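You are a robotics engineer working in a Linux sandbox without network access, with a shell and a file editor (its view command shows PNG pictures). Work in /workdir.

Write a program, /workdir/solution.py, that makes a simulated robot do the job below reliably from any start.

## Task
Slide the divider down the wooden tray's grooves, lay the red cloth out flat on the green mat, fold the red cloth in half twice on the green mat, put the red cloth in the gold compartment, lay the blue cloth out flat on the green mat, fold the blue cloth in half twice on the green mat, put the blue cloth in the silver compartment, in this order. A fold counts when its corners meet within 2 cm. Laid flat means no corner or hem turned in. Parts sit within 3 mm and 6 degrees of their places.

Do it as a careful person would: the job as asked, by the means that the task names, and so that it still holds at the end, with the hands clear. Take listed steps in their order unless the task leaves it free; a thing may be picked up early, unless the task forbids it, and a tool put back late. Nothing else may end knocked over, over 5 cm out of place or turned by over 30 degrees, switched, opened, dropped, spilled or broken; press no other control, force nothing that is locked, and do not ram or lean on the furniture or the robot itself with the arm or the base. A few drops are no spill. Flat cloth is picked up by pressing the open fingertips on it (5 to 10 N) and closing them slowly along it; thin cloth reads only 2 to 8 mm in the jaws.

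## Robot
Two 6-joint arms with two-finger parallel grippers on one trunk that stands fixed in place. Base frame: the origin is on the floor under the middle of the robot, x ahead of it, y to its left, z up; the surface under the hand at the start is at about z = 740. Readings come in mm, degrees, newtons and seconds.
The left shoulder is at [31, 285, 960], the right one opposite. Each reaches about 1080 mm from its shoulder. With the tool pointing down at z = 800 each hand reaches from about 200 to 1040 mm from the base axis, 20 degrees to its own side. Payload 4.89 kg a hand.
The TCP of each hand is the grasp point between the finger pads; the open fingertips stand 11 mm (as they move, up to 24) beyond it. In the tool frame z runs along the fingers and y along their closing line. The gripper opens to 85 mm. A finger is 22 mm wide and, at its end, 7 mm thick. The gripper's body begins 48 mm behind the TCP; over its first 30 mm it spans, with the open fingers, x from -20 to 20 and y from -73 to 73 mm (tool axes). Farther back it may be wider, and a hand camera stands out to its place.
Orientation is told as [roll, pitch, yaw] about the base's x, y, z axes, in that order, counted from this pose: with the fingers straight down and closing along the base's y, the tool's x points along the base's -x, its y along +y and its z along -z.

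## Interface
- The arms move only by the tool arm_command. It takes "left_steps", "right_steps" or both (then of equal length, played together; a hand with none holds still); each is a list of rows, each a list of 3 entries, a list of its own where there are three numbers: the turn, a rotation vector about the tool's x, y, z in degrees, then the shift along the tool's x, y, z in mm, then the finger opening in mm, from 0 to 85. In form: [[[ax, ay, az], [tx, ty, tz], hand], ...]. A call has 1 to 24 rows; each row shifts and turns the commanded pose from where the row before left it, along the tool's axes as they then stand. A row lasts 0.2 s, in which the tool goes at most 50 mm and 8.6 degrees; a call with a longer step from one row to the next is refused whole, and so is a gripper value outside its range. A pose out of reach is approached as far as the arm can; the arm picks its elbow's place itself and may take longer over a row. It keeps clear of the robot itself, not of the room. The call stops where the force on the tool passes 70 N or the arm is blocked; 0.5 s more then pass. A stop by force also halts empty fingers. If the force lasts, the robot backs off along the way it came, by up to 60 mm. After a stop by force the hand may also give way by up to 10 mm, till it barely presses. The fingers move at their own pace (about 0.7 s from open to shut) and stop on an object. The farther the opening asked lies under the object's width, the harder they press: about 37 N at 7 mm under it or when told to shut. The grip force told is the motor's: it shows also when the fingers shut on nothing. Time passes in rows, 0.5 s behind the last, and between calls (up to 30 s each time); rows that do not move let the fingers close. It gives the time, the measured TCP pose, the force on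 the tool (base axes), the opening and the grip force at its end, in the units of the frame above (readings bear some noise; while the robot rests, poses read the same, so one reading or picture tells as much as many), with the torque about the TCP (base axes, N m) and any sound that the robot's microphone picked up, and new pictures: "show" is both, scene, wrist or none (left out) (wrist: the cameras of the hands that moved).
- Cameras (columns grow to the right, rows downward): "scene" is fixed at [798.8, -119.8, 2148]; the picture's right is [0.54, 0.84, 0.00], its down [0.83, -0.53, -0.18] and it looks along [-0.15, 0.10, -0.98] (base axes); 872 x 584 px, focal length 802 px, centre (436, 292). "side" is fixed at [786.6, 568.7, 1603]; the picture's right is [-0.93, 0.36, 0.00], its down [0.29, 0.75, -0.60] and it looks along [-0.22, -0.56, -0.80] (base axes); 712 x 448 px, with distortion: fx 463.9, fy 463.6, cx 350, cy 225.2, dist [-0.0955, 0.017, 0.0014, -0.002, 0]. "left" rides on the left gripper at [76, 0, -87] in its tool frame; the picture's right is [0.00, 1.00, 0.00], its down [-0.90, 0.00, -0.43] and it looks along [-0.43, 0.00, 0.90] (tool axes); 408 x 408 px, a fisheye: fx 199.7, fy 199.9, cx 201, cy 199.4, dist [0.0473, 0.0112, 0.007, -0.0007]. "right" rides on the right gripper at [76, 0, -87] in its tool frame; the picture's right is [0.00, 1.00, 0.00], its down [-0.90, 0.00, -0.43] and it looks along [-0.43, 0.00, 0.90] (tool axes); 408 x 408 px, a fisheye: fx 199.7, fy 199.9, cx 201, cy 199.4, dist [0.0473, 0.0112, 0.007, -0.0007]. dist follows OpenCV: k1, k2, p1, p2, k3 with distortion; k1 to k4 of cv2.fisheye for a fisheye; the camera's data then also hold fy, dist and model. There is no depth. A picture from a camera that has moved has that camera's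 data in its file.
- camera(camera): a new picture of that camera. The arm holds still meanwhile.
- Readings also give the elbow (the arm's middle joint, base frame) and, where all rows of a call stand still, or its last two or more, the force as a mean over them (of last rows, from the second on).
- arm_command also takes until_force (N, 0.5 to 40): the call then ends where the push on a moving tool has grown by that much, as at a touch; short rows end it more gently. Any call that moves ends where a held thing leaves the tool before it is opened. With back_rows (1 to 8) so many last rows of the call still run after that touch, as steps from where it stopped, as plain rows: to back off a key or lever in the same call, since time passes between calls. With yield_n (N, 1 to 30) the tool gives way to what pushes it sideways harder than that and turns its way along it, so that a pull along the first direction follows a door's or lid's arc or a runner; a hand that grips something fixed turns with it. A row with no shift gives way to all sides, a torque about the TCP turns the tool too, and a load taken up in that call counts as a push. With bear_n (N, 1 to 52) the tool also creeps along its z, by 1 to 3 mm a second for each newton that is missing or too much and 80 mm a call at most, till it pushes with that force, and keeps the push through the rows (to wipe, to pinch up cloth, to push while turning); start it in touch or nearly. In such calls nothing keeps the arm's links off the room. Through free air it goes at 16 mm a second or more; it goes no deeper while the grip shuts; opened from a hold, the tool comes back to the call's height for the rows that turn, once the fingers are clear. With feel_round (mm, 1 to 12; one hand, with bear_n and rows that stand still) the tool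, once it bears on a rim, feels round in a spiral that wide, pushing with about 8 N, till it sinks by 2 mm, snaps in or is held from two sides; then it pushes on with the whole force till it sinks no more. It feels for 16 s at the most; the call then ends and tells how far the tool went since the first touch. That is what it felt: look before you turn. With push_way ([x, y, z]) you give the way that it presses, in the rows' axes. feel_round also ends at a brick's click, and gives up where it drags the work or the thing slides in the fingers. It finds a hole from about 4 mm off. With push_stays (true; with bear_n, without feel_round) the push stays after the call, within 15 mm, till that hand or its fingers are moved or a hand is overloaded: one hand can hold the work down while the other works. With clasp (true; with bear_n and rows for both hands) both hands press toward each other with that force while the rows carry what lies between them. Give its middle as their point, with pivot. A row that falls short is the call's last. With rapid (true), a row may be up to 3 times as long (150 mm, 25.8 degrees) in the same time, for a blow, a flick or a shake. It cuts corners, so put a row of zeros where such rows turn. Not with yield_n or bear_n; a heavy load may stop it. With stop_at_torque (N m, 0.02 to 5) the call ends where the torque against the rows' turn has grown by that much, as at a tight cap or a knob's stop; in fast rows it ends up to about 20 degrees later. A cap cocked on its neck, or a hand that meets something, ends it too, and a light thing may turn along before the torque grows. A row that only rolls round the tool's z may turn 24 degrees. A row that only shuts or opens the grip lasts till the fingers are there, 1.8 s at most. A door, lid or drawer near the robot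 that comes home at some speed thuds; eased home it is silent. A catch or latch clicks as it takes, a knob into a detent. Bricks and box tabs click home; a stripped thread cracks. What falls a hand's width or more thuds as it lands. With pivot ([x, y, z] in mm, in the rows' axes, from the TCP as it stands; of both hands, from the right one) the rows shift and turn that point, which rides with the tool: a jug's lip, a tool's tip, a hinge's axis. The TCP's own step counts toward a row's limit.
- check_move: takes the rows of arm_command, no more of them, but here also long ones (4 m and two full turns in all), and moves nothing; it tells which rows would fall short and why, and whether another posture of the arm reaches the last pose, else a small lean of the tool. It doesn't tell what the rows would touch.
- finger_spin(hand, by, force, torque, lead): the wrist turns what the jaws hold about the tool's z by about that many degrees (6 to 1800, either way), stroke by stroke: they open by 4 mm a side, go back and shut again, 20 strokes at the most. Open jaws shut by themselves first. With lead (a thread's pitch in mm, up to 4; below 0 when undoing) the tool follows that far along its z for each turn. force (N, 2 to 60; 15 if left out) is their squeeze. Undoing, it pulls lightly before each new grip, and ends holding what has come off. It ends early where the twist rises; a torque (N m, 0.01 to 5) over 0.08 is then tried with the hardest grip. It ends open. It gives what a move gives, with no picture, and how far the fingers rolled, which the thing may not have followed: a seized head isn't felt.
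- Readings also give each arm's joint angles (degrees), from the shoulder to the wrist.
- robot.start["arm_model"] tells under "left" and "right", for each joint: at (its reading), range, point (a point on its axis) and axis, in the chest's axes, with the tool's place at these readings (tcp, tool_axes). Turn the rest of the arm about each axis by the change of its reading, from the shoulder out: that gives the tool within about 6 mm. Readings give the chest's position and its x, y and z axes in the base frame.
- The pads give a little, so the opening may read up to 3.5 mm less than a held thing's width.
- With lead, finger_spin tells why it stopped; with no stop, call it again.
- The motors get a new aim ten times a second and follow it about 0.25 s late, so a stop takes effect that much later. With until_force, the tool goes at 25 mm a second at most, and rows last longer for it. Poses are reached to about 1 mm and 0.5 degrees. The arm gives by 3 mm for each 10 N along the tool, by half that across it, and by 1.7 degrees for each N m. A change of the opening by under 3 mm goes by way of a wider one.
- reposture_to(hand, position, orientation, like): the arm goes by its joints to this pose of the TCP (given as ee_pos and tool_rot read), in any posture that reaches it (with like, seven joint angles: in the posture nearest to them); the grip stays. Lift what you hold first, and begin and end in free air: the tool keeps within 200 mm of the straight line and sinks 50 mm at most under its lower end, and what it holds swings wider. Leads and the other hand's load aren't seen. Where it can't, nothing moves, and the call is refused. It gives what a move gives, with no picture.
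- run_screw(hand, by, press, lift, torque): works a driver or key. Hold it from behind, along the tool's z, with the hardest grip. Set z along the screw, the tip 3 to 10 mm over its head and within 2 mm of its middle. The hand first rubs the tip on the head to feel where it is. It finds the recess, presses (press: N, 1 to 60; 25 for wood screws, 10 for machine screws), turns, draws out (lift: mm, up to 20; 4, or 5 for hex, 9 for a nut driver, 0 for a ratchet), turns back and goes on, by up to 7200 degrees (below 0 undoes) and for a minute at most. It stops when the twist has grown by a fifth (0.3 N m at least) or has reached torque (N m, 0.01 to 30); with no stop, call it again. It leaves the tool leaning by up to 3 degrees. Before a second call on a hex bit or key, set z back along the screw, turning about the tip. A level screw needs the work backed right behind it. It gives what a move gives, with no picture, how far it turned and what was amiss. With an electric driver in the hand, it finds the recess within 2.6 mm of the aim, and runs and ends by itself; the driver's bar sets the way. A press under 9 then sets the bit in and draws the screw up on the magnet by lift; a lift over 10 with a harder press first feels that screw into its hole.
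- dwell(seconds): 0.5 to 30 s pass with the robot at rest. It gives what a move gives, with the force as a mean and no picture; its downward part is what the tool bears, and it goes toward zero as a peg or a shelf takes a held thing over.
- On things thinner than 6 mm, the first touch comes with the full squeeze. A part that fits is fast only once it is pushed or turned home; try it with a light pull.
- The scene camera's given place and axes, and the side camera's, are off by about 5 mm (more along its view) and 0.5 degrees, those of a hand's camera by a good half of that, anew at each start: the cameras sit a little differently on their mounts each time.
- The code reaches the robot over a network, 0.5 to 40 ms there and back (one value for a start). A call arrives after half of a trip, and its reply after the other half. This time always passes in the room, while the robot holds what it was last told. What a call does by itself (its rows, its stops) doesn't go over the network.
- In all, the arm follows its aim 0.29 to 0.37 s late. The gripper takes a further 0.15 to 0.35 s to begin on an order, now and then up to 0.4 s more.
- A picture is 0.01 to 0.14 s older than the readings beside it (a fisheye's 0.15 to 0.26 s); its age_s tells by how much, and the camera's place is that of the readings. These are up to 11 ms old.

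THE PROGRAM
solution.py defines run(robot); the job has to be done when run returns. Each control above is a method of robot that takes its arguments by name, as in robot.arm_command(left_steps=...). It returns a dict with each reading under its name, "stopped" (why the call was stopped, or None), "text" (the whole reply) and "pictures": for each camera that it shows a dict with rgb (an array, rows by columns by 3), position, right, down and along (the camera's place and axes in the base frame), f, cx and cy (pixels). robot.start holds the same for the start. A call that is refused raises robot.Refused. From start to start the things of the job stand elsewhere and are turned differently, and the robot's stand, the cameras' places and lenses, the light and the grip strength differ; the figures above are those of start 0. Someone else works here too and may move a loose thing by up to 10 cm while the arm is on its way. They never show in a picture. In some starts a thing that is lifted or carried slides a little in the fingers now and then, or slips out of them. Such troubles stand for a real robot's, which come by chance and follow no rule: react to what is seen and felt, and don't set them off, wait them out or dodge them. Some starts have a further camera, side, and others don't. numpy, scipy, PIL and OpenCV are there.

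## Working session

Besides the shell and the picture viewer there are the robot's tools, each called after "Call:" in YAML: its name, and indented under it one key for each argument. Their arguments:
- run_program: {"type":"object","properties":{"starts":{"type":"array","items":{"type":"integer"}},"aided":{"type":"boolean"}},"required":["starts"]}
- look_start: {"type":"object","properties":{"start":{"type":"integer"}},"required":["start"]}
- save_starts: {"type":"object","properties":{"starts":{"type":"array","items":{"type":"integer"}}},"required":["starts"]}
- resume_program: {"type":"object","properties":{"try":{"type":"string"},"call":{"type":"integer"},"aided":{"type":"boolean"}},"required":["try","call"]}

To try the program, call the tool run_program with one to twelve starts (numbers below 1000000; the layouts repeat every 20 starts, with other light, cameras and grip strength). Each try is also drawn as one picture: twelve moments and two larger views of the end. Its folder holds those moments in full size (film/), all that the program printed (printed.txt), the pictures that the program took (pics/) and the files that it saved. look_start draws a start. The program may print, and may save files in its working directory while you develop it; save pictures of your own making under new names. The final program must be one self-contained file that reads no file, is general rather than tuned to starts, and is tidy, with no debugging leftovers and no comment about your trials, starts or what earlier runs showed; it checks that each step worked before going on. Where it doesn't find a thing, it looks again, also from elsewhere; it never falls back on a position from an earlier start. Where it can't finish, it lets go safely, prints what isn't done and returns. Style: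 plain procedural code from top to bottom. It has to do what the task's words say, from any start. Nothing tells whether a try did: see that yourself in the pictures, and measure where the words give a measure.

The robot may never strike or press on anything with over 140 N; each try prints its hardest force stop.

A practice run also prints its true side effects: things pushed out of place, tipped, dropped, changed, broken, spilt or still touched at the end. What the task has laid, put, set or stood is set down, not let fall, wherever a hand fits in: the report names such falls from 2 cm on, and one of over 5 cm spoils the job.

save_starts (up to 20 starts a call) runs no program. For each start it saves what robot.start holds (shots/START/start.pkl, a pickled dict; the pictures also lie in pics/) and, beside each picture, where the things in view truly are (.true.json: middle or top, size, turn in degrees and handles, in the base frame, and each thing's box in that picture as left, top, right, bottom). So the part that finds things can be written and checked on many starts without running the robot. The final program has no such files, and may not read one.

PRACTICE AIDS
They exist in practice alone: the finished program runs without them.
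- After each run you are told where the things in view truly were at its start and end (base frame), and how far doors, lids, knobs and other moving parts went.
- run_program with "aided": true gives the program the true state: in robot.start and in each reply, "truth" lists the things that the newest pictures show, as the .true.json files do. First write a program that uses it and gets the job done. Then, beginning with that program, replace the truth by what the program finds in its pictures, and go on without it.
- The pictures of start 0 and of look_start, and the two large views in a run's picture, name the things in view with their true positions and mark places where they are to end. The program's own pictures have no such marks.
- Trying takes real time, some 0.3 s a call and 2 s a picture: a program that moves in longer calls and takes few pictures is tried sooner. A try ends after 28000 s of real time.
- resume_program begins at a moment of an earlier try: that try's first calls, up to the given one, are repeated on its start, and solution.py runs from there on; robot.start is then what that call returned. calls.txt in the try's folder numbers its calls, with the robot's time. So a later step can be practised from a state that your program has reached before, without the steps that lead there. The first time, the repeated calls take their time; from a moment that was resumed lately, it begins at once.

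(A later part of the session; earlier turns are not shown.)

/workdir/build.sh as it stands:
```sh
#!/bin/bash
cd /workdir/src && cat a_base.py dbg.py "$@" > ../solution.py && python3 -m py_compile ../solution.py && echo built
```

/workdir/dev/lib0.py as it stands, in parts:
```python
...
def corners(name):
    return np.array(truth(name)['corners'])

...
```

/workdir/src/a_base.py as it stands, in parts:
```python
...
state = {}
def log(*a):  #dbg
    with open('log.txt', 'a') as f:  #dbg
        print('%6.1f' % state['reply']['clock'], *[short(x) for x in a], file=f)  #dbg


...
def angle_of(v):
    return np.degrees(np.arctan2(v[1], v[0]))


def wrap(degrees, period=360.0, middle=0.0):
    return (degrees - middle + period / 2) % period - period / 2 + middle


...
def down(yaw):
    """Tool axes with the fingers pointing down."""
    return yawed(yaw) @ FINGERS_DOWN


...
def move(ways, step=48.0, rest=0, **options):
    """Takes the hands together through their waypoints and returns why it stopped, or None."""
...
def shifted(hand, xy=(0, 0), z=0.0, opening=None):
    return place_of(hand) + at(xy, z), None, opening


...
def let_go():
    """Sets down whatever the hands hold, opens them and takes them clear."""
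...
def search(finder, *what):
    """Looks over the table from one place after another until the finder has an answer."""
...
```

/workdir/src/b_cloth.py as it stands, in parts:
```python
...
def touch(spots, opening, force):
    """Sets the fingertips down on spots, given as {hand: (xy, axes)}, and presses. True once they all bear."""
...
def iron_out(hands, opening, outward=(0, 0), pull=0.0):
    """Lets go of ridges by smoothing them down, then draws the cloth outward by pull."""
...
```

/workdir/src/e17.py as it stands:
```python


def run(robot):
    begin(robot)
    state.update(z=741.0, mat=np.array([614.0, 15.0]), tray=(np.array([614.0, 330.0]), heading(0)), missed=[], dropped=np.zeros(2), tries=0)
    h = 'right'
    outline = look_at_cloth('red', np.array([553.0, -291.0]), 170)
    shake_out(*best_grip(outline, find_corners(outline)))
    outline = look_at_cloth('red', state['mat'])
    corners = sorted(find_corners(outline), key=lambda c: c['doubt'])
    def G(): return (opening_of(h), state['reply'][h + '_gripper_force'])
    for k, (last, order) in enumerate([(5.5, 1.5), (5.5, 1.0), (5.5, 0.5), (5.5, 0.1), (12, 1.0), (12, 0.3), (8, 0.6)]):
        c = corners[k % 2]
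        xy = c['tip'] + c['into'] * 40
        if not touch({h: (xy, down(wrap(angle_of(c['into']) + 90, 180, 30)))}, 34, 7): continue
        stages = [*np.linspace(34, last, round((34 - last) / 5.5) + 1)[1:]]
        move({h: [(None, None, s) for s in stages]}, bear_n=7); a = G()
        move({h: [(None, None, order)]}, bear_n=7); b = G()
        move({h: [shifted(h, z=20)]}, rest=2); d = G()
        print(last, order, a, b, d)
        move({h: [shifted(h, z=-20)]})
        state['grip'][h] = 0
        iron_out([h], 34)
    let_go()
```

```bash
cd /workdir/src; python3 - <<'E'
s=open('e17.py').read()
i=s.index("    for k, (last, order)")
s=s[:i]+'''    for k, (last, order) in enumerate([(6, 1.7), (6, 2.1), (6, 2.6), (9, 2.1), (10, 0), (6, 3.0), (10, 0)]):
        c = corners[k % 2]
        xy = c['tip'] + c['into'] * 40
        if not touch({h: (xy, down(wrap(angle_of(c['into']) + 90, 180, 30)))}, 34, 7): continue
        stages = [*np.linspace(34, last, round((34 - last) / 5.5) + 1)[1:]]
        move({h: [(None, None, s) for s in stages]}, bear_n=7); a = G()
        move({h: [(None, None, order)]}, bear_n=7); b = G()
        move({h: [shifted(h, z=20)]}, rest=2); d = G()
        log('TEST', last, order, a, b, d)
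        move({h: [shifted(h, z=-20)]})
        state['grip'][h] = 0
        iron_out([h], 34)
    let_go()
'''
open('e17.py','w').write(s)
E
cd ..; ./build.sh c_tray.py b_cloth.py e17.py; python3 - <<'E'
import glob,re
held=[];lost=[]
for f in glob.glob('/workdir/runs/015_*/log.txt'):
    L=open(f).read().splitlines()
    for i,l in enumerate(L):
        if 'PINCH [' not in l: continue
        for h,o,g in re.findall(r'\| ([lr]) .*? o([\d.-]+) g(-?\d+)',L[i-1]):
            if float(o)<0.8 or int(g)>=13: continue
            seq=[]
            for x in L[i+1:i+9]:
                m=re.search(r'\| %s .*? o([\d.-]+) g(-?\d+)'%h,x)
                if m:
                    if float(m[1])>12: break
                    seq.append((float(m[1]),int(m[2]),'left the tool' in x))
            (lost if any(s[0]<0.8 or s[2] for s in seq) else held).append((o,int(g),[s[:2] for s in seq[:3]]))
import collections
print('lost',lost); print('held by force',sorted(collections.Counter(h[1] for h in held).items()))
E
```

```text
built
lost [('1.3', 1, [(0.1, 30)]), ('2.4', 5, [(2.4, 5), (2.4, 5), (2.4, 6)]), ('1.9', 5, [(1.2, 2), (0.4, 0), (0.4, 0)]), ('0.8', 1, [(0.3, 0)]), ('1.6', 1, [(0.0, 26), (0.0, 26), (0.0, 26)]), ('1.9', 0, [(0.0, 25), (0.0, 25), (0.0, 25)]), ('2.8', 6, [(1.8, 4), (0.7, 0), (0.0, 27)]), ('0.9', 0, [(0.4, 0), (0.4, 0), (0.4, 0)]), ('2.0', 7, [(1.7, 5), (0.1, 0), (0.1, 0)]), ('1.0', 1, [(0.0, 17), (0.0, 17), (0.0, 17)]), ('1.9', 2, [(1.9, 2), (1.9, 2), (1.9, 2)]), ('1.2', 1, [(0.9, 0), (0.9, 0), (0.9, 0)]), ('0.9', 1, [(0.4, 0)]), ('2.3', 3, [(2.3, 3), (0.7, 0), (0.7, 0)]), ('1.9', 0, [(0.2, 31), (0.2, 31), (0.2, 31)]), ('1.8', 5, [(1.0, 4), (1.0, 4), (1.0, 4)])]
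held by force [(1, 1), (2, 3), (3, 7), (4, 25), (5, 23), (6, 31), (7, 7), (8, 11), (9, 9), (10, 5), (11, 5), (12, 4)]
```

Call:
run_program:
  starts: [0,1,3,4]
  aided: true

```text
start 0: the program ran to its end; ended at 176 s after 89 calls; force stops 0; side effects: none; picture: runs/018_start0/film.png
truly, at the start (base frame, mm): dark divider middle [853.0, 51.0, 767.0], turned -119.0 degrees; red cloth middle [553.0, -291.0, 758.0]; green mat top [614.0, 15.0, 741.0], turned -90.0 degrees; gold compartment top [527.0, 330.0, 745.0], turned -90.0 degrees; blue cloth middle [728.0, -291.0, 757.0]; silver compartment top [701.0, 330.0, 745.0], turned -90.0 degrees; wooden cloth tray middle [614.0, 330.0, 760.0], turned -90.0 degrees; scrap tray middle [649.0, -510.0, 751.0], turned -90.0 degrees; knurled filter nut middle [639.0, -660.0, 847.0], turned -90.0 degrees; filter cover middle [639.0, -660.0, 802.0], turned -90.0 degrees; clogged cartridge middle [534.0, -560.0, 763.0], turned -90.0 degrees; purple case middle [589.0, 495.0, 753.0], turned -97.0 degrees; white case middle [679.0, 490.0, 753.0], turned -85.0 degrees; filter leaflet middle [948.0, -660.0, 873.0], turned -90.0 degrees; slotted block middle [853.0, 51.0, 747.0], turned -119.0 degrees
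truly, at the end (base frame, mm): dark divider middle [853.0, 51.0, 767.0], turned -119.0 degrees; red cloth middle [633.0, 7.0, 751.0]; green mat top [614.0, 15.0, 741.0], turned -90.0 degrees; gold compartment top [527.0, 330.0, 745.0], turned -90.0 degrees; blue cloth middle [728.0, -291.0, 757.0]; silver compartment top [701.0, 330.0, 745.0], turned -90.0 degrees; purple case middle [589.0, 495.0, 753.0], turned -97.0 degrees; clogged cartridge middle [534.0, -560.0, 763.0], turned -90.0 degrees; wooden cloth tray middle [614.0, 330.0, 760.0], turned -90.0 degrees; scrap tray middle [649.0, -510.0, 751.0], turned -90.0 degrees; white case middle [679.0, 490.0, 753.0], turned -85.0 degrees; mailer right front ear middle [506.0, 580.0, 741.0], turned to 0.0 degrees (shut 90.0, open 0.0); knurled filter nut middle [639.0, -660.0, 847.0], turned -90.0 degrees; mailer right side middle [582.0, 580.0, 741.0], turned to 0.0 degrees (shut 90.0, open 0.0); filter cover middle [639.0, -660.0, 802.0], turned -90.0 degrees; mailer right back ear middle [657.0, 580.0, 741.0], turned to 0.0 degrees (shut 90.0, open 0.0)
truly, parts that move: mailer right front ear turns from 90 (shut) to 0 (open) degrees: 0 at the start, 0 to 0 on the way, 0 at the end; mailer right side turns from 90 (shut) to 0 (open) degrees: 0 at the start, 0 to 0 on the way, 0 at the end; mailer right back ear turns from 90 (shut) to 0 (open) degrees: 0 at the start, 0 to 0 on the way, 0 at the end; mailer right lid wing turns from 90 (shut) to 0 (open) degrees: 0 at the start, 0 to 0 on the way, 0 at the end; mailer front wall turns from 90 (shut) to 0 (open) degrees: -0 at the start, -0 to -0 on the way, -0 at the end; mailer wall top turns from 90 (shut) to 0 (open) degrees: -0 at the start, -0 to -0 on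 the way, -0 at the end; mailer inner wall turns from 90 (shut) to 0 (open) degrees: -0 at the start, -0 to -0 on the way, -0 at the end

start 1: the program ran to its end; ended at 160 s after 93 calls; force stops 0; side effects: none; picture: runs/018_start1/film.png
truly, at the start (base frame, mm): dark divider middle [840.0, 78.0, 767.0], turned -72.0 degrees; red cloth middle [553.0, -291.0, 758.0]; green mat top [614.0, 15.0, 741.0], turned -90.0 degrees; gold compartment top [527.0, 330.0, 745.0], turned -90.0 degrees; blue cloth middle [729.0, -291.0, 757.0]; silver compartment top [701.0, 330.0, 745.0], turned -90.0 degrees; scrap tray middle [649.0, -510.0, 751.0], turned -90.0 degrees; wooden cloth tray middle [614.0, 330.0, 760.0], turned -90.0 degrees; clogged cartridge middle [534.0, -560.0, 763.0], turned -90.0 degrees; knurled filter nut middle [639.0, -660.0, 847.0], turned -90.0 degrees; filter cover middle [639.0, -660.0, 802.0], turned -90.0 degrees; purple case middle [589.0, 495.0, 753.0], turned -97.0 degrees; slotted block middle [840.0, 78.0, 747.0], turned -72.0 degrees
truly, at the end (base frame, mm): dark divider middle [840.0, 78.0, 767.0], turned -72.0 degrees; red cloth middle [665.0, -45.0, 752.0]; green mat top [614.0, 15.0, 741.0], turned -90.0 degrees; gold compartment top [527.0, 330.0, 745.0], turned -90.0 degrees; blue cloth middle [729.0, -291.0, 757.0]; silver compartment top [701.0, 330.0, 745.0], turned -90.0 degrees; purple case middle [589.0, 495.0, 753.0], turned -97.0 degrees; clogged cartridge middle [534.0, -560.0, 763.0], turned -90.0 degrees; wooden cloth tray middle [614.0, 330.0, 760.0], turned -90.0 degrees; scrap tray middle [649.0, -510.0, 751.0], turned -90.0 degrees; white case middle [679.0, 490.0, 753.0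], turned -85.0 degrees; mailer right front ear middle [506.0, 580.0, 741.0], turned to 0.0 degrees (shut 90.0, open 0.0); knurled filter nut middle [639.0, -660.0, 847.0], turned -90.0 degrees; mailer right side middle [582.0, 580.0, 741.0], turned to 0.0 degrees (shut 90.0, open 0.0); filter cover middle [639.0, -660.0, 802.0], turned -90.0 degrees; mailer right back ear middle [657.0, 580.0, 741.0], turned to 0.0 degrees (shut 90.0, open 0.0)
truly, parts that move: mailer right front ear turns from 90 (shut) to 0 (open) degrees: 0 at the start, 0 to 0 on the way, 0 at the end; mailer right side turns from 90 (shut) to 0 (open) degrees: 0 at the start, 0 to 0 on the way, 0 at the end; mailer right back ear turns from 90 (shut) to 0 (open) degrees: 0 at the start, 0 to 0 on the way, 0 at the end; mailer right lid wing turns from 90 (shut) to 0 (open) degrees: 0 at the start, 0 to 0 on the way, 0 at the end; mailer front wall turns from 90 (shut) to 0 (open) degrees: -0 at the start, -0 to -0 on the way, -0 at the end; mailer wall top turns from 90 (shut) to 0 (open) degrees: -0 at the start, -0 to -0 on the way, -0 at the end; mailer inner wall turns from 90 (shut) to 0 (open) degrees: -0 at the start, -0 to -0 on the way, -0 at the end

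start 3: the program ran to its end; ended at 203 s after 93 calls; force stops 0; side effects: none; picture: runs/018_start3/film.png
truly, at the start (base frame, mm): dark divider middle [841.0, 115.0, 767.0], turned -69.0 degrees; red cloth middle [553.0, -291.0, 758.0]; green mat top [614.0, 15.0, 741.0], turned -90.0 degrees; gold compartment top [527.0, 330.0, 745.0], turned -90.0 degrees; blue cloth middle [729.0, -291.0, 757.0]; silver compartment top [701.0, 330.0, 745.0], turned -90.0 degrees; wooden cloth tray middle [614.0, 330.0, 760.0], turned -90.0 degrees; scrap tray middle [649.0, -510.0, 751.0], turned -90.0 degrees; slotted block middle [841.0, 115.0, 747.0], turned -69.0 degrees; white case middle [679.0, 490.0, 753.0], turned -85.0 degrees; clogged cartridge middle [534.0, -560.0, 763.0], turned -90.0 degrees; purple case middle [589.0, 495.0, 753.0], turned -97.0 degrees; knurled filter nut middle [639.0, -660.0, 847.0], turned -90.0 degrees; filter cover middle [639.0, -660.0, 802.0], turned -90.0 degrees; mailer right back ear middle [657.0, 580.0, 741.0], turned to 0.0 degrees (shut 90.0, open 0.0); mailer right lid wing middle [730.0, 590.0, 741.0], turned to 0.0 degrees (shut 90.0, open 0.0)
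truly, at the end (base frame, mm): dark divider middle [841.0, 115.0, 767.0], turned -69.0 degrees; red cloth middle [619.0, 26.0, 749.0]; green mat top [614.0, 15.0, 741.0], turned -90.0 degrees; gold compartment top [527.0, 330.0, 745.0], turned -90.0 degrees; blue cloth middle [729.0, -291.0, 757.0]; silver compartment top [701.0, 330.0, 745.0], turned -90.0 degrees; purple case middle [589.0, 495.0, 753.0], turned -97.0 degrees; clogged cartridge middle [534.0, -560.0, 763.0], turned -90.0 degrees; wooden cloth tray middle [614.0, 330.0, 760.0], turned -90.0 degrees; scrap tray middle [649.0, -510.0, 751.0], turned -90.0 degrees; white case middle [679.0, 490.0, 753.0], turned -85.0 degrees; mailer right front ear middle [506.0, 580.0, 741.0], turned to 0.0 degrees (shut 90.0, open 0.0); knurled filter nut middle [639.0, -660.0, 847.0], turned -90.0 degrees; mailer right side middle [582.0, 580.0, 741.0], turned to 0.0 degrees (shut 90.0, open 0.0); filter cover middle [639.0, -660.0, 802.0], turned -90.0 degrees; mailer right back ear middle [657.0, 580.0, 741.0], turned to 0.0 degrees (shut 90.0, open 0.0)
truly, parts that move: mailer right back ear turns from 90 (shut) to 0 (open) degrees: 0 at the start, 0 to 0 on the way, 0 at the end; mailer right lid wing turns from 90 (shut) to 0 (open) degrees: 0 at the start, 0 to 0 on the way, 0 at the end; mailer right front ear turns from 90 (shut) to 0 (open) degrees: 0 at the start, 0 to 0 on the way, 0 at the end; mailer right side turns from 90 (shut) to 0 (open) degrees: 0 at the start, 0 to 0 on the way, 0 at the end; mailer front wall turns from 90 (shut) to 0 (open) degrees: -0 at the start, -0 to -0 on the way, -0 at the end; mailer wall top turns from 90 (shut) to 0 (open) degrees: -0 at the start, -0 to -0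 on the way, -0 at the end; mailer inner wall turns from 90 (shut) to 0 (open) degrees: -0 at the start, -0 to -0 on the way, -0 at the end

start 4: the program ran to its end; ended at 171 s after 89 calls; force stops 0; side effects: none; picture: runs/018_start4/film.png
truly, at the start (base frame, mm): dark divider middle [835.0, 177.0, 767.0], turned -103.0 degrees; red cloth middle [553.0, -291.0, 758.0]; green mat top [614.0, 15.0, 741.0], turned -90.0 degrees; gold compartment top [527.0, 330.0, 745.0], turned -90.0 degrees; blue cloth middle [728.0, -291.0, 757.0]; silver compartment top [701.0, 330.0, 745.0], turned -90.0 degrees; wooden cloth tray middle [614.0, 330.0, 760.0], turned -90.0 degrees; scrap tray middle [649.0, -510.0, 751.0], turned -90.0 degrees; slotted block middle [835.0, 177.0, 747.0], turned -103.0 degrees; clogged cartridge middle [534.0, -560.0, 763.0], turned -90.0 degrees; knurled filter nut middle [639.0, -660.0, 847.0], turned -90.0 degrees; filter cover middle [639.0, -660.0, 802.0], turned -90.0 degrees; white case middle [679.0, 490.0, 753.0], turned -85.0 degrees; purple case middle [589.0, 495.0, 753.0], turned -97.0 degrees; mailer right back ear middle [657.0, 580.0, 741.0], turned to 0.0 degrees (shut 90.0, open 0.0); mailer right lid wing middle [730.0, 590.0, 741.0], turned to 0.0 degrees (shut 90.0, open 0.0)
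truly, at the end (base frame, mm): dark divider middle [835.0, 177.0, 767.0], turned -103.0 degrees; red cloth middle [629.0, 14.0, 749.0]; green mat top [614.0, 15.0, 741.0], turned -90.0 degrees; gold compartment top [527.0, 330.0, 745.0], turned -90.0 degrees; blue cloth middle [728.0, -291.0, 757.0]; silver compartment top [701.0, 330.0, 745.0], turned -90.0 degrees; purple case middle [589.0, 495.0, 753.0], turned -97.0 degrees; clogged cartridge middle [534.0, -560.0, 763.0], turned -90.0 degrees; wooden cloth tray middle [614.0, 330.0, 760.0], turned -90.0 degrees; scrap tray middle [649.0, -510.0, 751.0], turned -90.0 degrees; white case middle [679.0, 490.0, 753.0], turned -85.0 degrees; mailer right front ear middle [506.0, 580.0, 741.0], turned to 0.0 degrees (shut 90.0, open 0.0); knurled filter nut middle [639.0, -660.0, 847.0], turned -90.0 degrees; mailer right side middle [582.0, 580.0, 741.0], turned to 0.0 degrees (shut 90.0, open 0.0); filter cover middle [639.0, -660.0, 802.0], turned -90.0 degrees; mailer right back ear middle [657.0, 580.0, 741.0], turned to 0.0 degrees (shut 90.0, open 0.0)
truly, parts that move: mailer right back ear turns from 90 (shut) to 0 (open) degrees: 0 at the start, 0 to 0 on the way, 0 at the end; mailer right lid wing turns from 90 (shut) to 0 (open) degrees: 0 at the start, 0 to 0 on the way, 0 at the end; mailer right front ear turns from 90 (shut) to 0 (open) degrees: 0 at the start, 0 to 0 on the way, 0 at the end; mailer right side turns from 90 (shut) to 0 (open) degrees: 0 at the start, 0 to 0 on the way, 0 at the end; mailer front wall turns from 90 (shut) to 0 (open) degrees: -0 at the start, -0 to -0 on the way, -0 at the end; mailer wall top turns from 90 (shut) to 0 (open) degrees: -0 at the start, -0 to -0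 on the way, -0 at the end; mailer inner wall turns from 90 (shut) to 0 (open) degrees: -0 at the start, -0 to -0 on the way, -0 at the end
```

```bash
cd /workdir; grep -h TEST runs/018_*/log.txt | cut -c8- | sort -k2,3
```

```text
TEST 10 0 [10.2, 1.1] [2.1, 8.4] [2.1, 9.0]
TEST 10 0 [10.4, 0.8] [2.5, 5.4] [2.0, 4.4]
TEST 10 0 [10.7, 3.7] [8.4, 13.2] [7.8, 12.4]
TEST 10 0 [11.2, 3.3] [8.3, 15.8] [7.9, 15.9]
TEST 10 0 [5.8, 0.4] [2.1, 33.1] [2.1, 32.6]
TEST 10 0 [8.7, 0.7] [2.3, 16.5] [2.3, 16.8]
TEST 10 0 [9.3, 4.3] [3.2, 36.7] [2.8, 36.3]
TEST 10 0 [9.3, 4.6] [3.2, 36.5] [2.9, 36.4]
TEST 6 1.7 [5.1, 1.0] [1.8, 3.1] [1.8, 9.9]
TEST 6 1.7 [5.5, 1.1] [1.8, 40.1] [1.8, 40.8]
TEST 6 1.7 [6.0, 2.7] [2.6, 1.9] [2.6, 1.9]
TEST 6 1.7 [6.0, 6.5] [3.6, 9.0] [3.6, 8.5]
TEST 6 2.1 [3.0, 21.5] [3.7, 9.1] [3.7, 7.6]
TEST 6 2.1 [5.1, 1.9] [3.3, 4.1] [3.3, 3.9]
TEST 6 2.1 [5.9, 1.5] [2.1, 6.3] [2.1, 6.0]
TEST 6 2.1 [7.9, 8.2] [7.0, 15.4] [3.0, 2.4]
TEST 6 2.6 [6.0, 0.5] [2.8, 2.7] [2.4, 1.8]
TEST 6 2.6 [6.2, 1.0] [2.1, 22.2] [2.1, 22.5]
TEST 6 2.6 [8.5, 9.9] [6.5, 13.0] [6.3, 10.9]
TEST 6 2.6 [9.5, 16.7] [9.5, 16.6] [2.8, 36.6]
TEST 6 3.0 [5.7, 2.9] [2.6, 0.1] [2.8, 0.8]
TEST 6 3.0 [5.8, 1.5] [4.0, 2.1] [3.7, 1.1]
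TEST 6 3.0 [5.9, 2.0] [3.3, 0.8] [3.3, 1.1]
TEST 6 3.0 [6.0, 4.1] [2.6, 1.1] [2.6, 0.9]
TEST 9 2.1 [7.7, 2.1] [2.5, 11.9] [2.1, 10.2]
TEST 9 2.1 [8.7, 1.6] [2.2, 8.4] [2.2, 7.8]
TEST 9 2.1 [9.0, 1.2] [3.3, 3.2] [3.3, 3.9]
TEST 9 2.1 [9.0, 1.4] [3.1, 3.1] [3.1, 3.2]
```

```bash
cd /workdir; python3 - <<'E'
import glob,re
for run in ('014','015','016'):
    out=[]
    for f in sorted(glob.glob(f'runs/{run}_*/log.txt')):
        L=open(f).read().splitlines(); v={}
        for i,l in enumerate(L):
            w=l.split()
            if len(w)>3 and w[1]=='VARIANT': v[w[2]]=w[3]
            if 'PINCH [' in l: p=l.split('PINCH ')[1]
            if len(w)>3 and w[1]=='LOOK' and w[3]=='once' and 'sides' in L[i+1]:
                s=eval(L[i+1].split('sides')[1]); s=[round(x) for x in s if x<180]
                out.append('%s/%s %s %s'%(v.get('opening1'),v.get('shift1'),s,p.replace(' ','')))
    print(run,' | '.join(out))
E
grep -A3 "VARIANT path plumb" runs/016_start8/log.txt | cut -c1-420; grep -h "out of reach" runs/016_start8/log.txt | cut -c1-420;  grep -l -i -E "fell|fall" runs/015_*/*.txt | head -3; ls runs/016_start8 | tr '\n' ' ' | cut -c1-600
```

```text
014 54/None [122, 125] [8.9,2.0] | 54/None [119, 124] [8.9,2.0] | 54/None [118, 122] [8.9,2.0] | 54/None [126, 122] [9.5,1.8] | 54/None [126, 122] [9.5,1.8] | 54/None [124, 124] [9.5,1.8] | 44/None [119, 126] [1.9,1.9] | 44/None [119, 126] [1.9,1.9] | 44/None [118, 125] [1.9,1.9] | 44/None [152, 113] [9.7,7.2] | 44/None [132, 120] [2.1,2.0] | 44/None [132, 118] [2.1,2.0] | 44/None [131, 118] [2.1,2.0] | 44/None [122, 134] [2.4,8.5] | 44/None [121, 134] [2.4,8.5] | 44/None [120, 134] [2.4,8.5] | 44/None [126, 124] [8.1,2.2] | 44/None [127, 124] [8.1,2.2] | 44/None [125, 122] [8.1,2.2] | 54/None [124, 128] [9.6,1.8] |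 54/None [124, 128] [9.6,1.8] | 54/None [124, 127] [9.6,1.8] | 44/None [125, 123] [8.8,1.8] | 44/None [125, 123] [8.8,1.8] | 44/None [125, 123] [8.8,1.8] | 44/None [131, 171, 122] [6.5,2.1] | 54/None [125, 125] [1.9,1.8] | 54/None [124, 123] [1.9,1.8] | 54/None [124, 123] [1.9,1.8]
015 34/None [124, 124] [2.1,2.6][9,4] | 34/None [125, 126] [1.9,1.7][21,21] | 44/None [126, 125] [1.7,9.6][20,21] | 34/None [123, 126] [2.3,2.0][7,8] | 44/None [126, 123] [8.8,6.6][39,19] | 44/None [113, 125] [2.3,4.0][6,31] | 44/None [124, 122] [2.7,2.3][5,4] | 44/None [125, 124] [1.6,8.9][41,40] | 34/None [127, 127] [1.7,1.9][41,16] | 44/None [124, 123] [2.1,2.0][8,33] | 34/None [126, 125] [2.2,2.0][3,4] | 34/None [122, 124] [2.1,2.7][30,2] | 44/None [133, 121] [2.1,2.4][12,6]
016 None/8 [129, 124] [1.7,1.8][37,37] | None/5 [132, 125] [8.4,1.8][35,41] | None/5 [123, 134] [1.9,2.0][33,33] | None/8 [124, 129] [6.6,1.6][37,43] | None/5 [126, 128] [1.5,1.5][43,42] | None/8 [136, 136] [1.9,2.1][31,31] | None/5 [124, 126] [2.2,1.8][30,30] | None/8 [135, 139] [2.1,2.0][30,30] | None/5 [127, 124] [8.9,1.7][39,39]
 473.1 VARIANT path plumb
 476.1 move 14 real 18 | l e[-11, -29, -4] p[749.7, 360.0, 930.4] r[3, -11, -91] f[-2, -13, 0] o2.3 g30 | r e[-18, -39, -4] p[741.7, 232.7, 930.6] r[-4, -10, 90] f[1, 13, 0] o2.1 g30 EXTRA right hand out of reach, approached as far as the arm can: row 11 (row 11: joint 3 at its end (1 is at the shoulder); short by 18.0 mm and 0.0 degrees)
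 477.0 move 17 real 9 | l e[90, -24, 137] p[753.1, 365.1, 920.3] r[3, -11, -91] f[-2, -16, 1] o2.3 g30 | r e[79, -35, 142] p[741.6, 236.7, 925.0] r[-4, -11, 90] f[3, 17, 0] o2.1 g30 EXTRA right hand out of reach, approached as far as the arm can: row 1 (row 1: joint 3 at its end (1 is at the shoulder); short by 8.0 mm and 0.0 degrees)
 479.6 move 10 real 12 | l e[-1, 3, -44] p[730.0, 368.3, 996.7] r[3, -10, -91] f[0, 0, 0] o21.6 g0 | r e[0, -6, -55] p[720.0, 231.0, 989.9] r[-4, -10, 90] f[0, 0, 0] o22.6 g0 EXTRA right hand out of reach, approached as far as the arm can: row 9 (row 9: joint 3 at its end (1 is at the shoulder); short by 10.0 mm and 0.0 degrees)
 476.1 move 14 real 18 | l e[-11, -29, -4] p[749.7, 360.0, 930.4] r[3, -11, -91] f[-2, -13, 0] o2.3 g30 | r e[-18, -39, -4] p[741.7, 232.7, 930.6] r[-4, -10, 90] f[1, 13, 0] o2.1 g30 EXTRA right hand out of reach, approached as far as the arm can: row 11 (row 11: joint 3 at its end (1 is at the shoulder); short by 18.0 mm and 0.0 degrees)
 477.0 move 17 real 9 | l e[90, -24, 137] p[753.1, 365.1, 920.3] r[3, -11, -91] f[-2, -16, 1] o2.3 g30 | r e[79, -35, 142] p[741.6, 236.7, 925.0] r[-4, -11, 90] f[3, 17, 0] o2.1 g30 EXTRA right hand out of reach, approached as far as the arm can: row 1 (row 1: joint 3 at its end (1 is at the shoulder); short by 8.0 mm and 0.0 degrees)
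 479.6 move 10 real 12 | l e[-1, 3, -44] p[730.0, 368.3, 996.7] r[3, -10, -91] f[0, 0, 0] o21.6 g0 | r e[0, -6, -55] p[720.0, 231.0, 989.9] r[-4, -10, 90] f[0, 0, 0] o22.6 g0 EXTRA right hand out of reach, approached as far as the arm can: row 9 (row 9: joint 3 at its end (1 is at the shoulder); short by 10.0 mm and 0.0 degrees)
c01_pinched_left.png c02_pinched_right.png c03_lifted_left.png c04_lifted_right.png c05_crease_left.png c06_crease_right.png c07_over_left.png c08_over_right.png c09_pinched_left.png c10_pinched_right.png c11_lifted_left.png c12_lifted_right.png c13_crease_left.png c14_crease_right.png c15_over_left.png c16_over_right.png calls.txt film film.png log.txt p09.png p10.png p20.png p21.png pics printed.txt s01_search_mat_in.pkl s02_search_tray_in.pkl s03_tray.pkl s04_search_cloth_in.pkl s05_lifted.pkl s06_search_cloth_in.pkl s07_lifted.pkl s08_search_cloth_in.pkl solution.py v01.pkl v01.png v02.pkl
```

```bash
cd /workdir/src; ls -la; cat build.sh; cat a_base.py
```

```text
total 232
drwxr-xr-x 2 agent agent  4096 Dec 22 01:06 .
drwxr-xr-x 9 agent agent  4096 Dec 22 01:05 ..
-rw-r--r-- 1 agent agent 13658 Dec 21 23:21 a_base.py
-rw-r--r-- 1 agent agent 26348 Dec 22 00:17 b_cloth.py
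-rw-r--r-- 1 agent agent 22472 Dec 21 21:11 b_cloth_012.py
-rw-r--r-- 1 agent agent 26415 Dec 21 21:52 b_cloth_013.py
-rw-r--r-- 1 agent agent 28432 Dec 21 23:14 b_cloth_014.py
-rw-r--r-- 1 agent agent 25806 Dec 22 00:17 b_cloth_015.py
-rw-r--r-- 1 agent agent 25680 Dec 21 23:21 b_cloth_015pre.py
-rw-r--r-- 1 agent agent 13043 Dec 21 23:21 c_tray.py
-rw-r--r-- 1 agent agent  3283 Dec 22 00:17 dbg.py
-rw-r--r-- 1 agent agent   638 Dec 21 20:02 e10.py
-rw-r--r-- 1 agent agent   884 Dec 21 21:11 e13.py
-rw-r--r-- 1 agent agent   974 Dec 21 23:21 e15.py
-rw-r--r-- 1 agent agent  1193 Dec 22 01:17 e17.py
-rw-r--r-- 1 agent agent  1595 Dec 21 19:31 e9.py
-rw-r--r-- 1 agent agent   956 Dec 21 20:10 z_run.py
import re

import cv2
import numpy as np
from scipy.ndimage import gaussian_filter1d
from scipy.spatial.transform import Rotation
import time, pickle, traceback  #dbg

HANDS = ('left', 'right')
SIDE = {'left': 1, 'right': -1}
FINGERS_DOWN = np.diag([-1.0, 1.0, -1.0])
TIP = 25.0                      # fingertips beyond the TCP, fingers nearly shut
HALF_FINGER = 11.0
CAMERA_PLACE = np.array([76.0, 0.0, -87.0])
CAMERA_TILT = 25.5
TABLE = 740.0                   # until it has been felt
AHEAD = np.array([650.0, 0.0])

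state = {}


def log(*a):  #dbg
    with open('log.txt', 'a') as f:  #dbg
        print('%6.1f' % state['reply']['clock'], *[short(x) for x in a], file=f)  #dbg


# ---------------------------------------------------------------- geometry

def unit(v):
    return np.asarray(v, float) / np.linalg.norm(v)


def across(v):
    return np.array([-v[1], v[0]])


def at(xy, z):
    return np.array([xy[0], xy[1], z], float)


def heading(degrees):
    return np.array([np.cos(np.radians(degrees)), np.sin(np.radians(degrees))])


def angle_of(v):
    return np.degrees(np.arctan2(v[1], v[0]))


def wrap(degrees, period=360.0, middle=0.0):
    return (degrees - middle + period / 2) % period - period / 2 + middle


def distance(a, b):
    return float(np.linalg.norm(np.asarray(a) - np.asarray(b)))


def tilted(axis, degrees):
    """Turn about a level axis."""
    return Rotation.from_rotvec(np.radians(degrees) * at(axis, 0)).as_matrix()


def yawed(degrees):
    return Rotation.from_euler('z', degrees, degrees=True).as_matrix()


def turned(v, degrees):
    return yawed(degrees)[:2, :2] @ v


def down(yaw):
    """Tool axes with the fingers pointing down."""
    return yawed(yaw) @ FINGERS_DOWN


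def fit_line(points):
    """A point, the direction and the largest deviation of the best line."""
    middle = points.mean(0)
    way = np.linalg.svd(points - middle, full_matrices=False)[2][0]
    if way @ (points[-1] - points[0]) < 0:
        way = -way
    return middle, way, np.abs((points - middle) @ across(way)).max()


def crossing(a, b):
    return a[0] + np.linalg.solve(np.c_[a[1], -b[1]], b[0] - a[0])[0] * a[1]


def area(outline):
    x, y = outline.T
    return 0.5 * np.sum(x * np.roll(y, -1) - y * np.roll(x, -1))


def bounding_box(points):
    """Middle, direction of the long sides, length and width."""
    middle, (a, b), turn = cv2.minAreaRect(points.astype(np.float32))
    return np.array(middle), heading(turn if a >= b else turn + 90), max(a, b), min(a, b)


# ---------------------------------------------------------------- moving

def measured(hand):
    reply = state['reply']
    turn = Rotation.from_euler('xyz', reply[hand + '_tool_rot'], degrees=True).as_matrix()
    return np.array(reply[hand + '_ee_pos'], float), turn @ FINGERS_DOWN


def place_of(hand):
    return state['aim'][hand][0]


def axes_of(hand):
    return state['aim'][hand][1]


def opening_of(hand):
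    return state['reply'][hand + '_opening']


def fill_in(hand, way):
    """A waypoint is (place, axes, opening); None keeps the value before it."""
    last = (*state['aim'][hand], state['grip'][hand])
    full = [last]
    for point in way:
        last = tuple(old if new is None else new for old, new in zip(last, point))
        full.append(last)
    return full


def rows_needed(a, b, step):
    turn = np.degrees(Rotation.from_matrix(a[1].T @ b[1]).magnitude())
    return max(1, int(np.ceil(max(distance(a[0], b[0]) / step, turn / 8.4))))


def rows_between(a, b, count):
    axes = a[1]
    turn = Rotation.from_matrix(axes.T @ b[1]).as_rotvec() / count
    shift = (np.asarray(b[0], float) - a[0]) / count
    rows = []
    for _ in range(count):
        rows.append([np.degrees(turn).tolist(), (axes.T @ shift).tolist(), float(b[2])])
        axes = axes @ Rotation.from_rotvec(turn).as_matrix()
    return rows


def move(ways, step=48.0, rest=0, **options):
    """Takes the hands together through their waypoints and returns why it stopped, or None."""
    full = {h: fill_in(h, list(way) + [(None, None, None)] * rest) for h, way in ways.items()}
    rows, legs = {h: [] for h in ways}, []
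    for leg in range(len(next(iter(full.values()))) - 1):
        count = max(rows_needed(way[leg], way[leg + 1], step) for way in full.values())
        legs += [leg] * count
        for h, way in full.items():
            rows[h] += rows_between(way[leg], way[leg + 1], count)
    t0 = time.time()  #dbg
    for first in range(0, len(legs), 24):
        reply = state['reply'] = state['robot'].arm_command(
            **{h + '_steps': r[first:first + 24] for h, r in rows.items()}, **options)
        if reply['stopped'] or 'out of reach' in reply['text']:
            break
    if reply.get('truth'): state['truth'] = reply['truth']  #dbg
    extra = [l for l in reply['text'].splitlines() if not l.startswith(('left_', 'right_', 'chest', 'clock', 'left joints', 'right joints'))]  #dbg
    log('move', len(legs), 'real %.0f' % (time.time() - t0), *['| %s e%s p%s r%s f%s o%s g%s' % (h[0], np.round(measured(h)[0] - full[h][-1][0]).astype(int).tolist(), np.round(reply[h + '_ee_pos'], 1).tolist(), np.round(reply[h + '_tool_rot']).astype(int).tolist(), np.round(reply[h + '_wrist_force']).astype(int).tolist(), reply[h + '_opening'], round(reply[h + '_gripper_force'])) for h in ways], *(['EXTRA'] + extra if extra else []))  #dbg
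    row = re.search(r'stopped in row (\d+)', reply['text'])
    leg = legs[min(first + int(row.group(1)), len(legs)) - 1] if row else legs[-1]
    for h, way in full.items():
        place, axes, state['grip'][h] = way[leg + 1]
        if reply['stopped'] or 'out of reach' in reply['text']:
            place, axes = measured(h)
        state['aim'][h] = (np.asarray(place, float), axes)
    if 'bear_n' in options:
        state['aim'] = {h: (measured(h)[0], axes_of(h)) for h in HANDS}
    if reply['stopped'] and 'left the tool' in reply['text']:
        move({h: way[leg + 1:] for h, way in full.items()}, step, **options)
        return 'slipped'
    return reply['stopped'] or ('out of reach' if 'out of reach' in reply['text'] else None)


def settle(ways, **options):
    """A move through free air, after which the poses are counted from the measured ones."""
    stopped = move(ways, rest=1, **options)
    state['aim'].update({h: measured(h) for h in ways})
    return stopped


def shifted(hand, xy=(0, 0), z=0.0, opening=None):
    return place_of(hand) + at(xy, z), None, opening


def parked(hand):
    return [520.0, 420.0 * SIDE[hand], 1000.0], down(-45 * SIDE[hand]), None


def other(hand):
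    return 'right' if hand == 'left' else 'left'


def let_go():
    """Sets down whatever the hands hold, opens them and takes them clear."""
    holding = [h for h in HANDS if state['grip'][h] == 0 and opening_of(h) > 0.8]
    if holding:
        move({h: [(at(place_of(h), state['z'] + TIP + 15), None, None)] for h in holding}, step=5, until_force=5)
        move({h: [(None, None, 20)] for h in holding}, rest=1)
    move({h: [(at(place_of(h), max(place_of(h)[2], state['z'] + 200)), None, None), parked(h)] for h in HANDS})


# ---------------------------------------------------------------- pictures

def project(picture, points):
    d = np.asarray(points, float) - picture['position']
    x, y, z = d @ picture['right'], d @ picture['down'], d @ picture['along']
    if picture.get('model') == 'fisheye':
        r = np.maximum(np.hypot(x, y), 1e-9)
        t = np.arctan2(r, z)
        k = picture['dist']
        scale = t * (1 + k[0] * t**2 + k[1] * t**4 + k[2] * t**6 + k[3] * t**8) / r
    else:
        scale = 1 / z
    u = picture['cx'] + picture['f'] * x * scale
    v = picture['cy'] + picture.get('fy', picture['f']) * y * scale
    return np.stack([u, v], -1)


def sample(picture, points):
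    """The picture's colours at a grid of points in the base frame."""
    uv = project(picture, points).astype(np.float32)
    return cv2.remap(picture['rgb'], uv[..., 0], uv[..., 1], cv2.INTER_CUBIC).astype(np.float32)


def plane_view(picture, middle, way, along, aside, height):
    """A level plane this high over the mat, with rows along way and columns across it."""
    xy = middle + along[:, None, None] * way + aside[None, :, None] * across(way)
    return sample(picture, np.dstack([xy, np.full(xy.shape[:2], state['z'] + height)]))


def top_view(picture, middle, half, height):
    """1 mm a pixel, rows along x and columns along y."""
    steps = np.arange(-half, half + 1.0)
    return plane_view(picture, middle, heading(0), steps, steps, height)


def outlines(mask, middle, least):
    """Outlines of the patches in a top view, anticlockwise in steps of 1 mm."""
    mask = cv2.morphologyEx(mask.astype(np.uint8), cv2.MORPH_OPEN, np.ones((3, 3), np.uint8))
    found = []
    for contour in cv2.findContours(mask, cv2.RETR_EXTERNAL, cv2.CHAIN_APPROX_NONE)[0]:
        if cv2.contourArea(contour) < least:
            continue
        points = contour[:, 0, ::-1] - len(mask) // 2 + np.asarray(middle, float)
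        points = gaussian_filter1d(points if area(points) > 0 else points[::-1], 1.2, axis=0, mode='wrap')
        points = np.vstack([points, points[:1]])
        run = np.r_[0, np.cumsum(np.linalg.norm(np.diff(points, axis=0), axis=1))]
        steps = np.arange(0, run[-1])
        found.append(np.c_[np.interp(steps, run, points[:, 0]), np.interp(steps, run, points[:, 1])])
    return found


def coloured(picture, view, colour):
    """Where a view shows this colour."""
    r, g, b = cv2.split(cv2.GaussianBlur(view, (0, 0), 0.8) * picture['balance'])
    total = r + g + b + 25
    if colour == 'red':
        return (r - np.maximum(g, b) > 0.13 * total) & (g - b < 0.25 * (r - g))
    if colour == 'blue':
        return (b - g > 0.035 * total) & (b - r > 0.11 * total)
    if colour == 'green':
        return (g - b > 0.015 * total) & (g - r > 0.07 * total)
    return (r - b > np.maximum(0.06 * total, 11)) & (g - b > 0.25 * (r - g)) & (r - g > 0.015 * total)


def tool_frame(picture):
    sin, cos = np.sin(np.radians(CAMERA_TILT)), np.cos(np.radians(CAMERA_TILT))
    x = -cos * picture['down'] - sin * picture['along']
    z = -sin * picture['down'] + cos * picture['along']
    axes = np.column_stack([x, picture['right'], z])
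    return picture['position'] - axes @ CAMERA_PLACE, axes


def snap(camera):
    reply = state['robot'].camera(camera=camera)
    if reply.get('truth'): state['truth'] = reply['truth']  #dbg
    picture = dict(reply['pictures'][camera])
    for key in ('position', 'right', 'down', 'along'):
        picture[key] = np.array(picture[key], float)
    pixels = picture['rgb'].reshape(-1, 3).astype(np.float32)
    bright = pixels.max(1)
    pale = pixels[(bright > 80) & (bright < 250) & (bright - pixels.min(1) < 0.22 * bright)]
    white = np.median(pale, 0) if len(pale) > 500 else np.ones(3)
    picture['balance'] = (white.mean() / white).astype(np.float32)
    if camera in state['mount']:
        picture['position'] += tool_frame(picture)[1] @ state['mount'][camera]
    return picture


def view_from(hand, xy, height, yaw=0.0):
    move({hand: [(at(xy, state['z'] + height), down(yaw), 85)], other(hand): [parked(other(hand))]}, rest=2)
    return snap(hand)


def search(finder, *what):
    """Looks over the table from one place after another until the finder has an answer."""
    for hand, y in (('left', 0), ('right', -200), ('left', 250), ('scene', 0)):
        if hand == 'scene':
            move({h: [parked(h)] for h in HANDS})
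        picture = snap(hand) if hand == 'scene' else view_from(hand, AHEAD + [45, y], 350)
        found = finder(picture, *what)
        save(picture, 'search_' + finder.__name__)  #dbg
        log('SEARCH', finder.__name__, hand, y, found if found is None or len(found) < 5 else found.mean(0))  #dbg
        if found is not None:
            return found
    return None


def mount_error(picture):
    """How far a hand camera sits off its given place, judged by where it sees the open fingertips."""
    place, axes = tool_frame(picture)
    steps = np.arange(-12, 12.1, 0.2)
    normals, offsets = [], []
    for sign in (1, -1):
        tip = np.array([9.1, sign * 46.0, 9.6])
        y, z = np.meshgrid(tip[1] + steps, tip[2] + steps)
        grey = sample(picture, place + np.stack([np.full_like(y, tip[0]), y, z], -1) @ axes.T)[..., 1]
        finger, ground = np.percentile(grey[:30], 15), np.median(grey[-10:])
        dark = grey < 0.4 * finger + 0.6 * ground
        wide = np.nonzero(dark.sum(1) > 17)[0]
        if ground < finger + 25 or not len(wide) or not 20 < wide.max() < len(steps) - 12:
            return None
        seen = tip + [0, steps[dark[wide.max() - 8]].mean(), steps[wide.max()]]
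        ray = unit(seen - CAMERA_PLACE)
        normals.append(np.eye(3) - np.outer(ray, ray))
        offsets.append(normals[-1] @ (tip - CAMERA_PLACE))
    error = np.linalg.lstsq(np.vstack(normals), np.concatenate(offsets), rcond=None)[0]
    return error if np.linalg.norm(error) < 10 else None


def calibrate(hand):
    """Holds the open fingers over the plain mat to find the hand camera's true place."""
    for yaw in (-45, -90, 0):
        error = mount_error(view_from(hand, state['mat'], 110, yaw * SIDE[hand]))
        log('MOUNT', hand, error)  #dbg
        if error is not None:
            state['mount'][hand] = error
            return


def begin(robot):
    state.update(robot=robot, reply=robot.start, z=TABLE, mount={}, dice=np.random.default_rng(0))
    state['aim'] = {h: measured(h) for h in HANDS}
    state['grip'] = {h: 85.0 for h in HANDS}
    state['truth'] = robot.start.get('truth') or []  #dbg

cat: build.sh: No such file or directory
```

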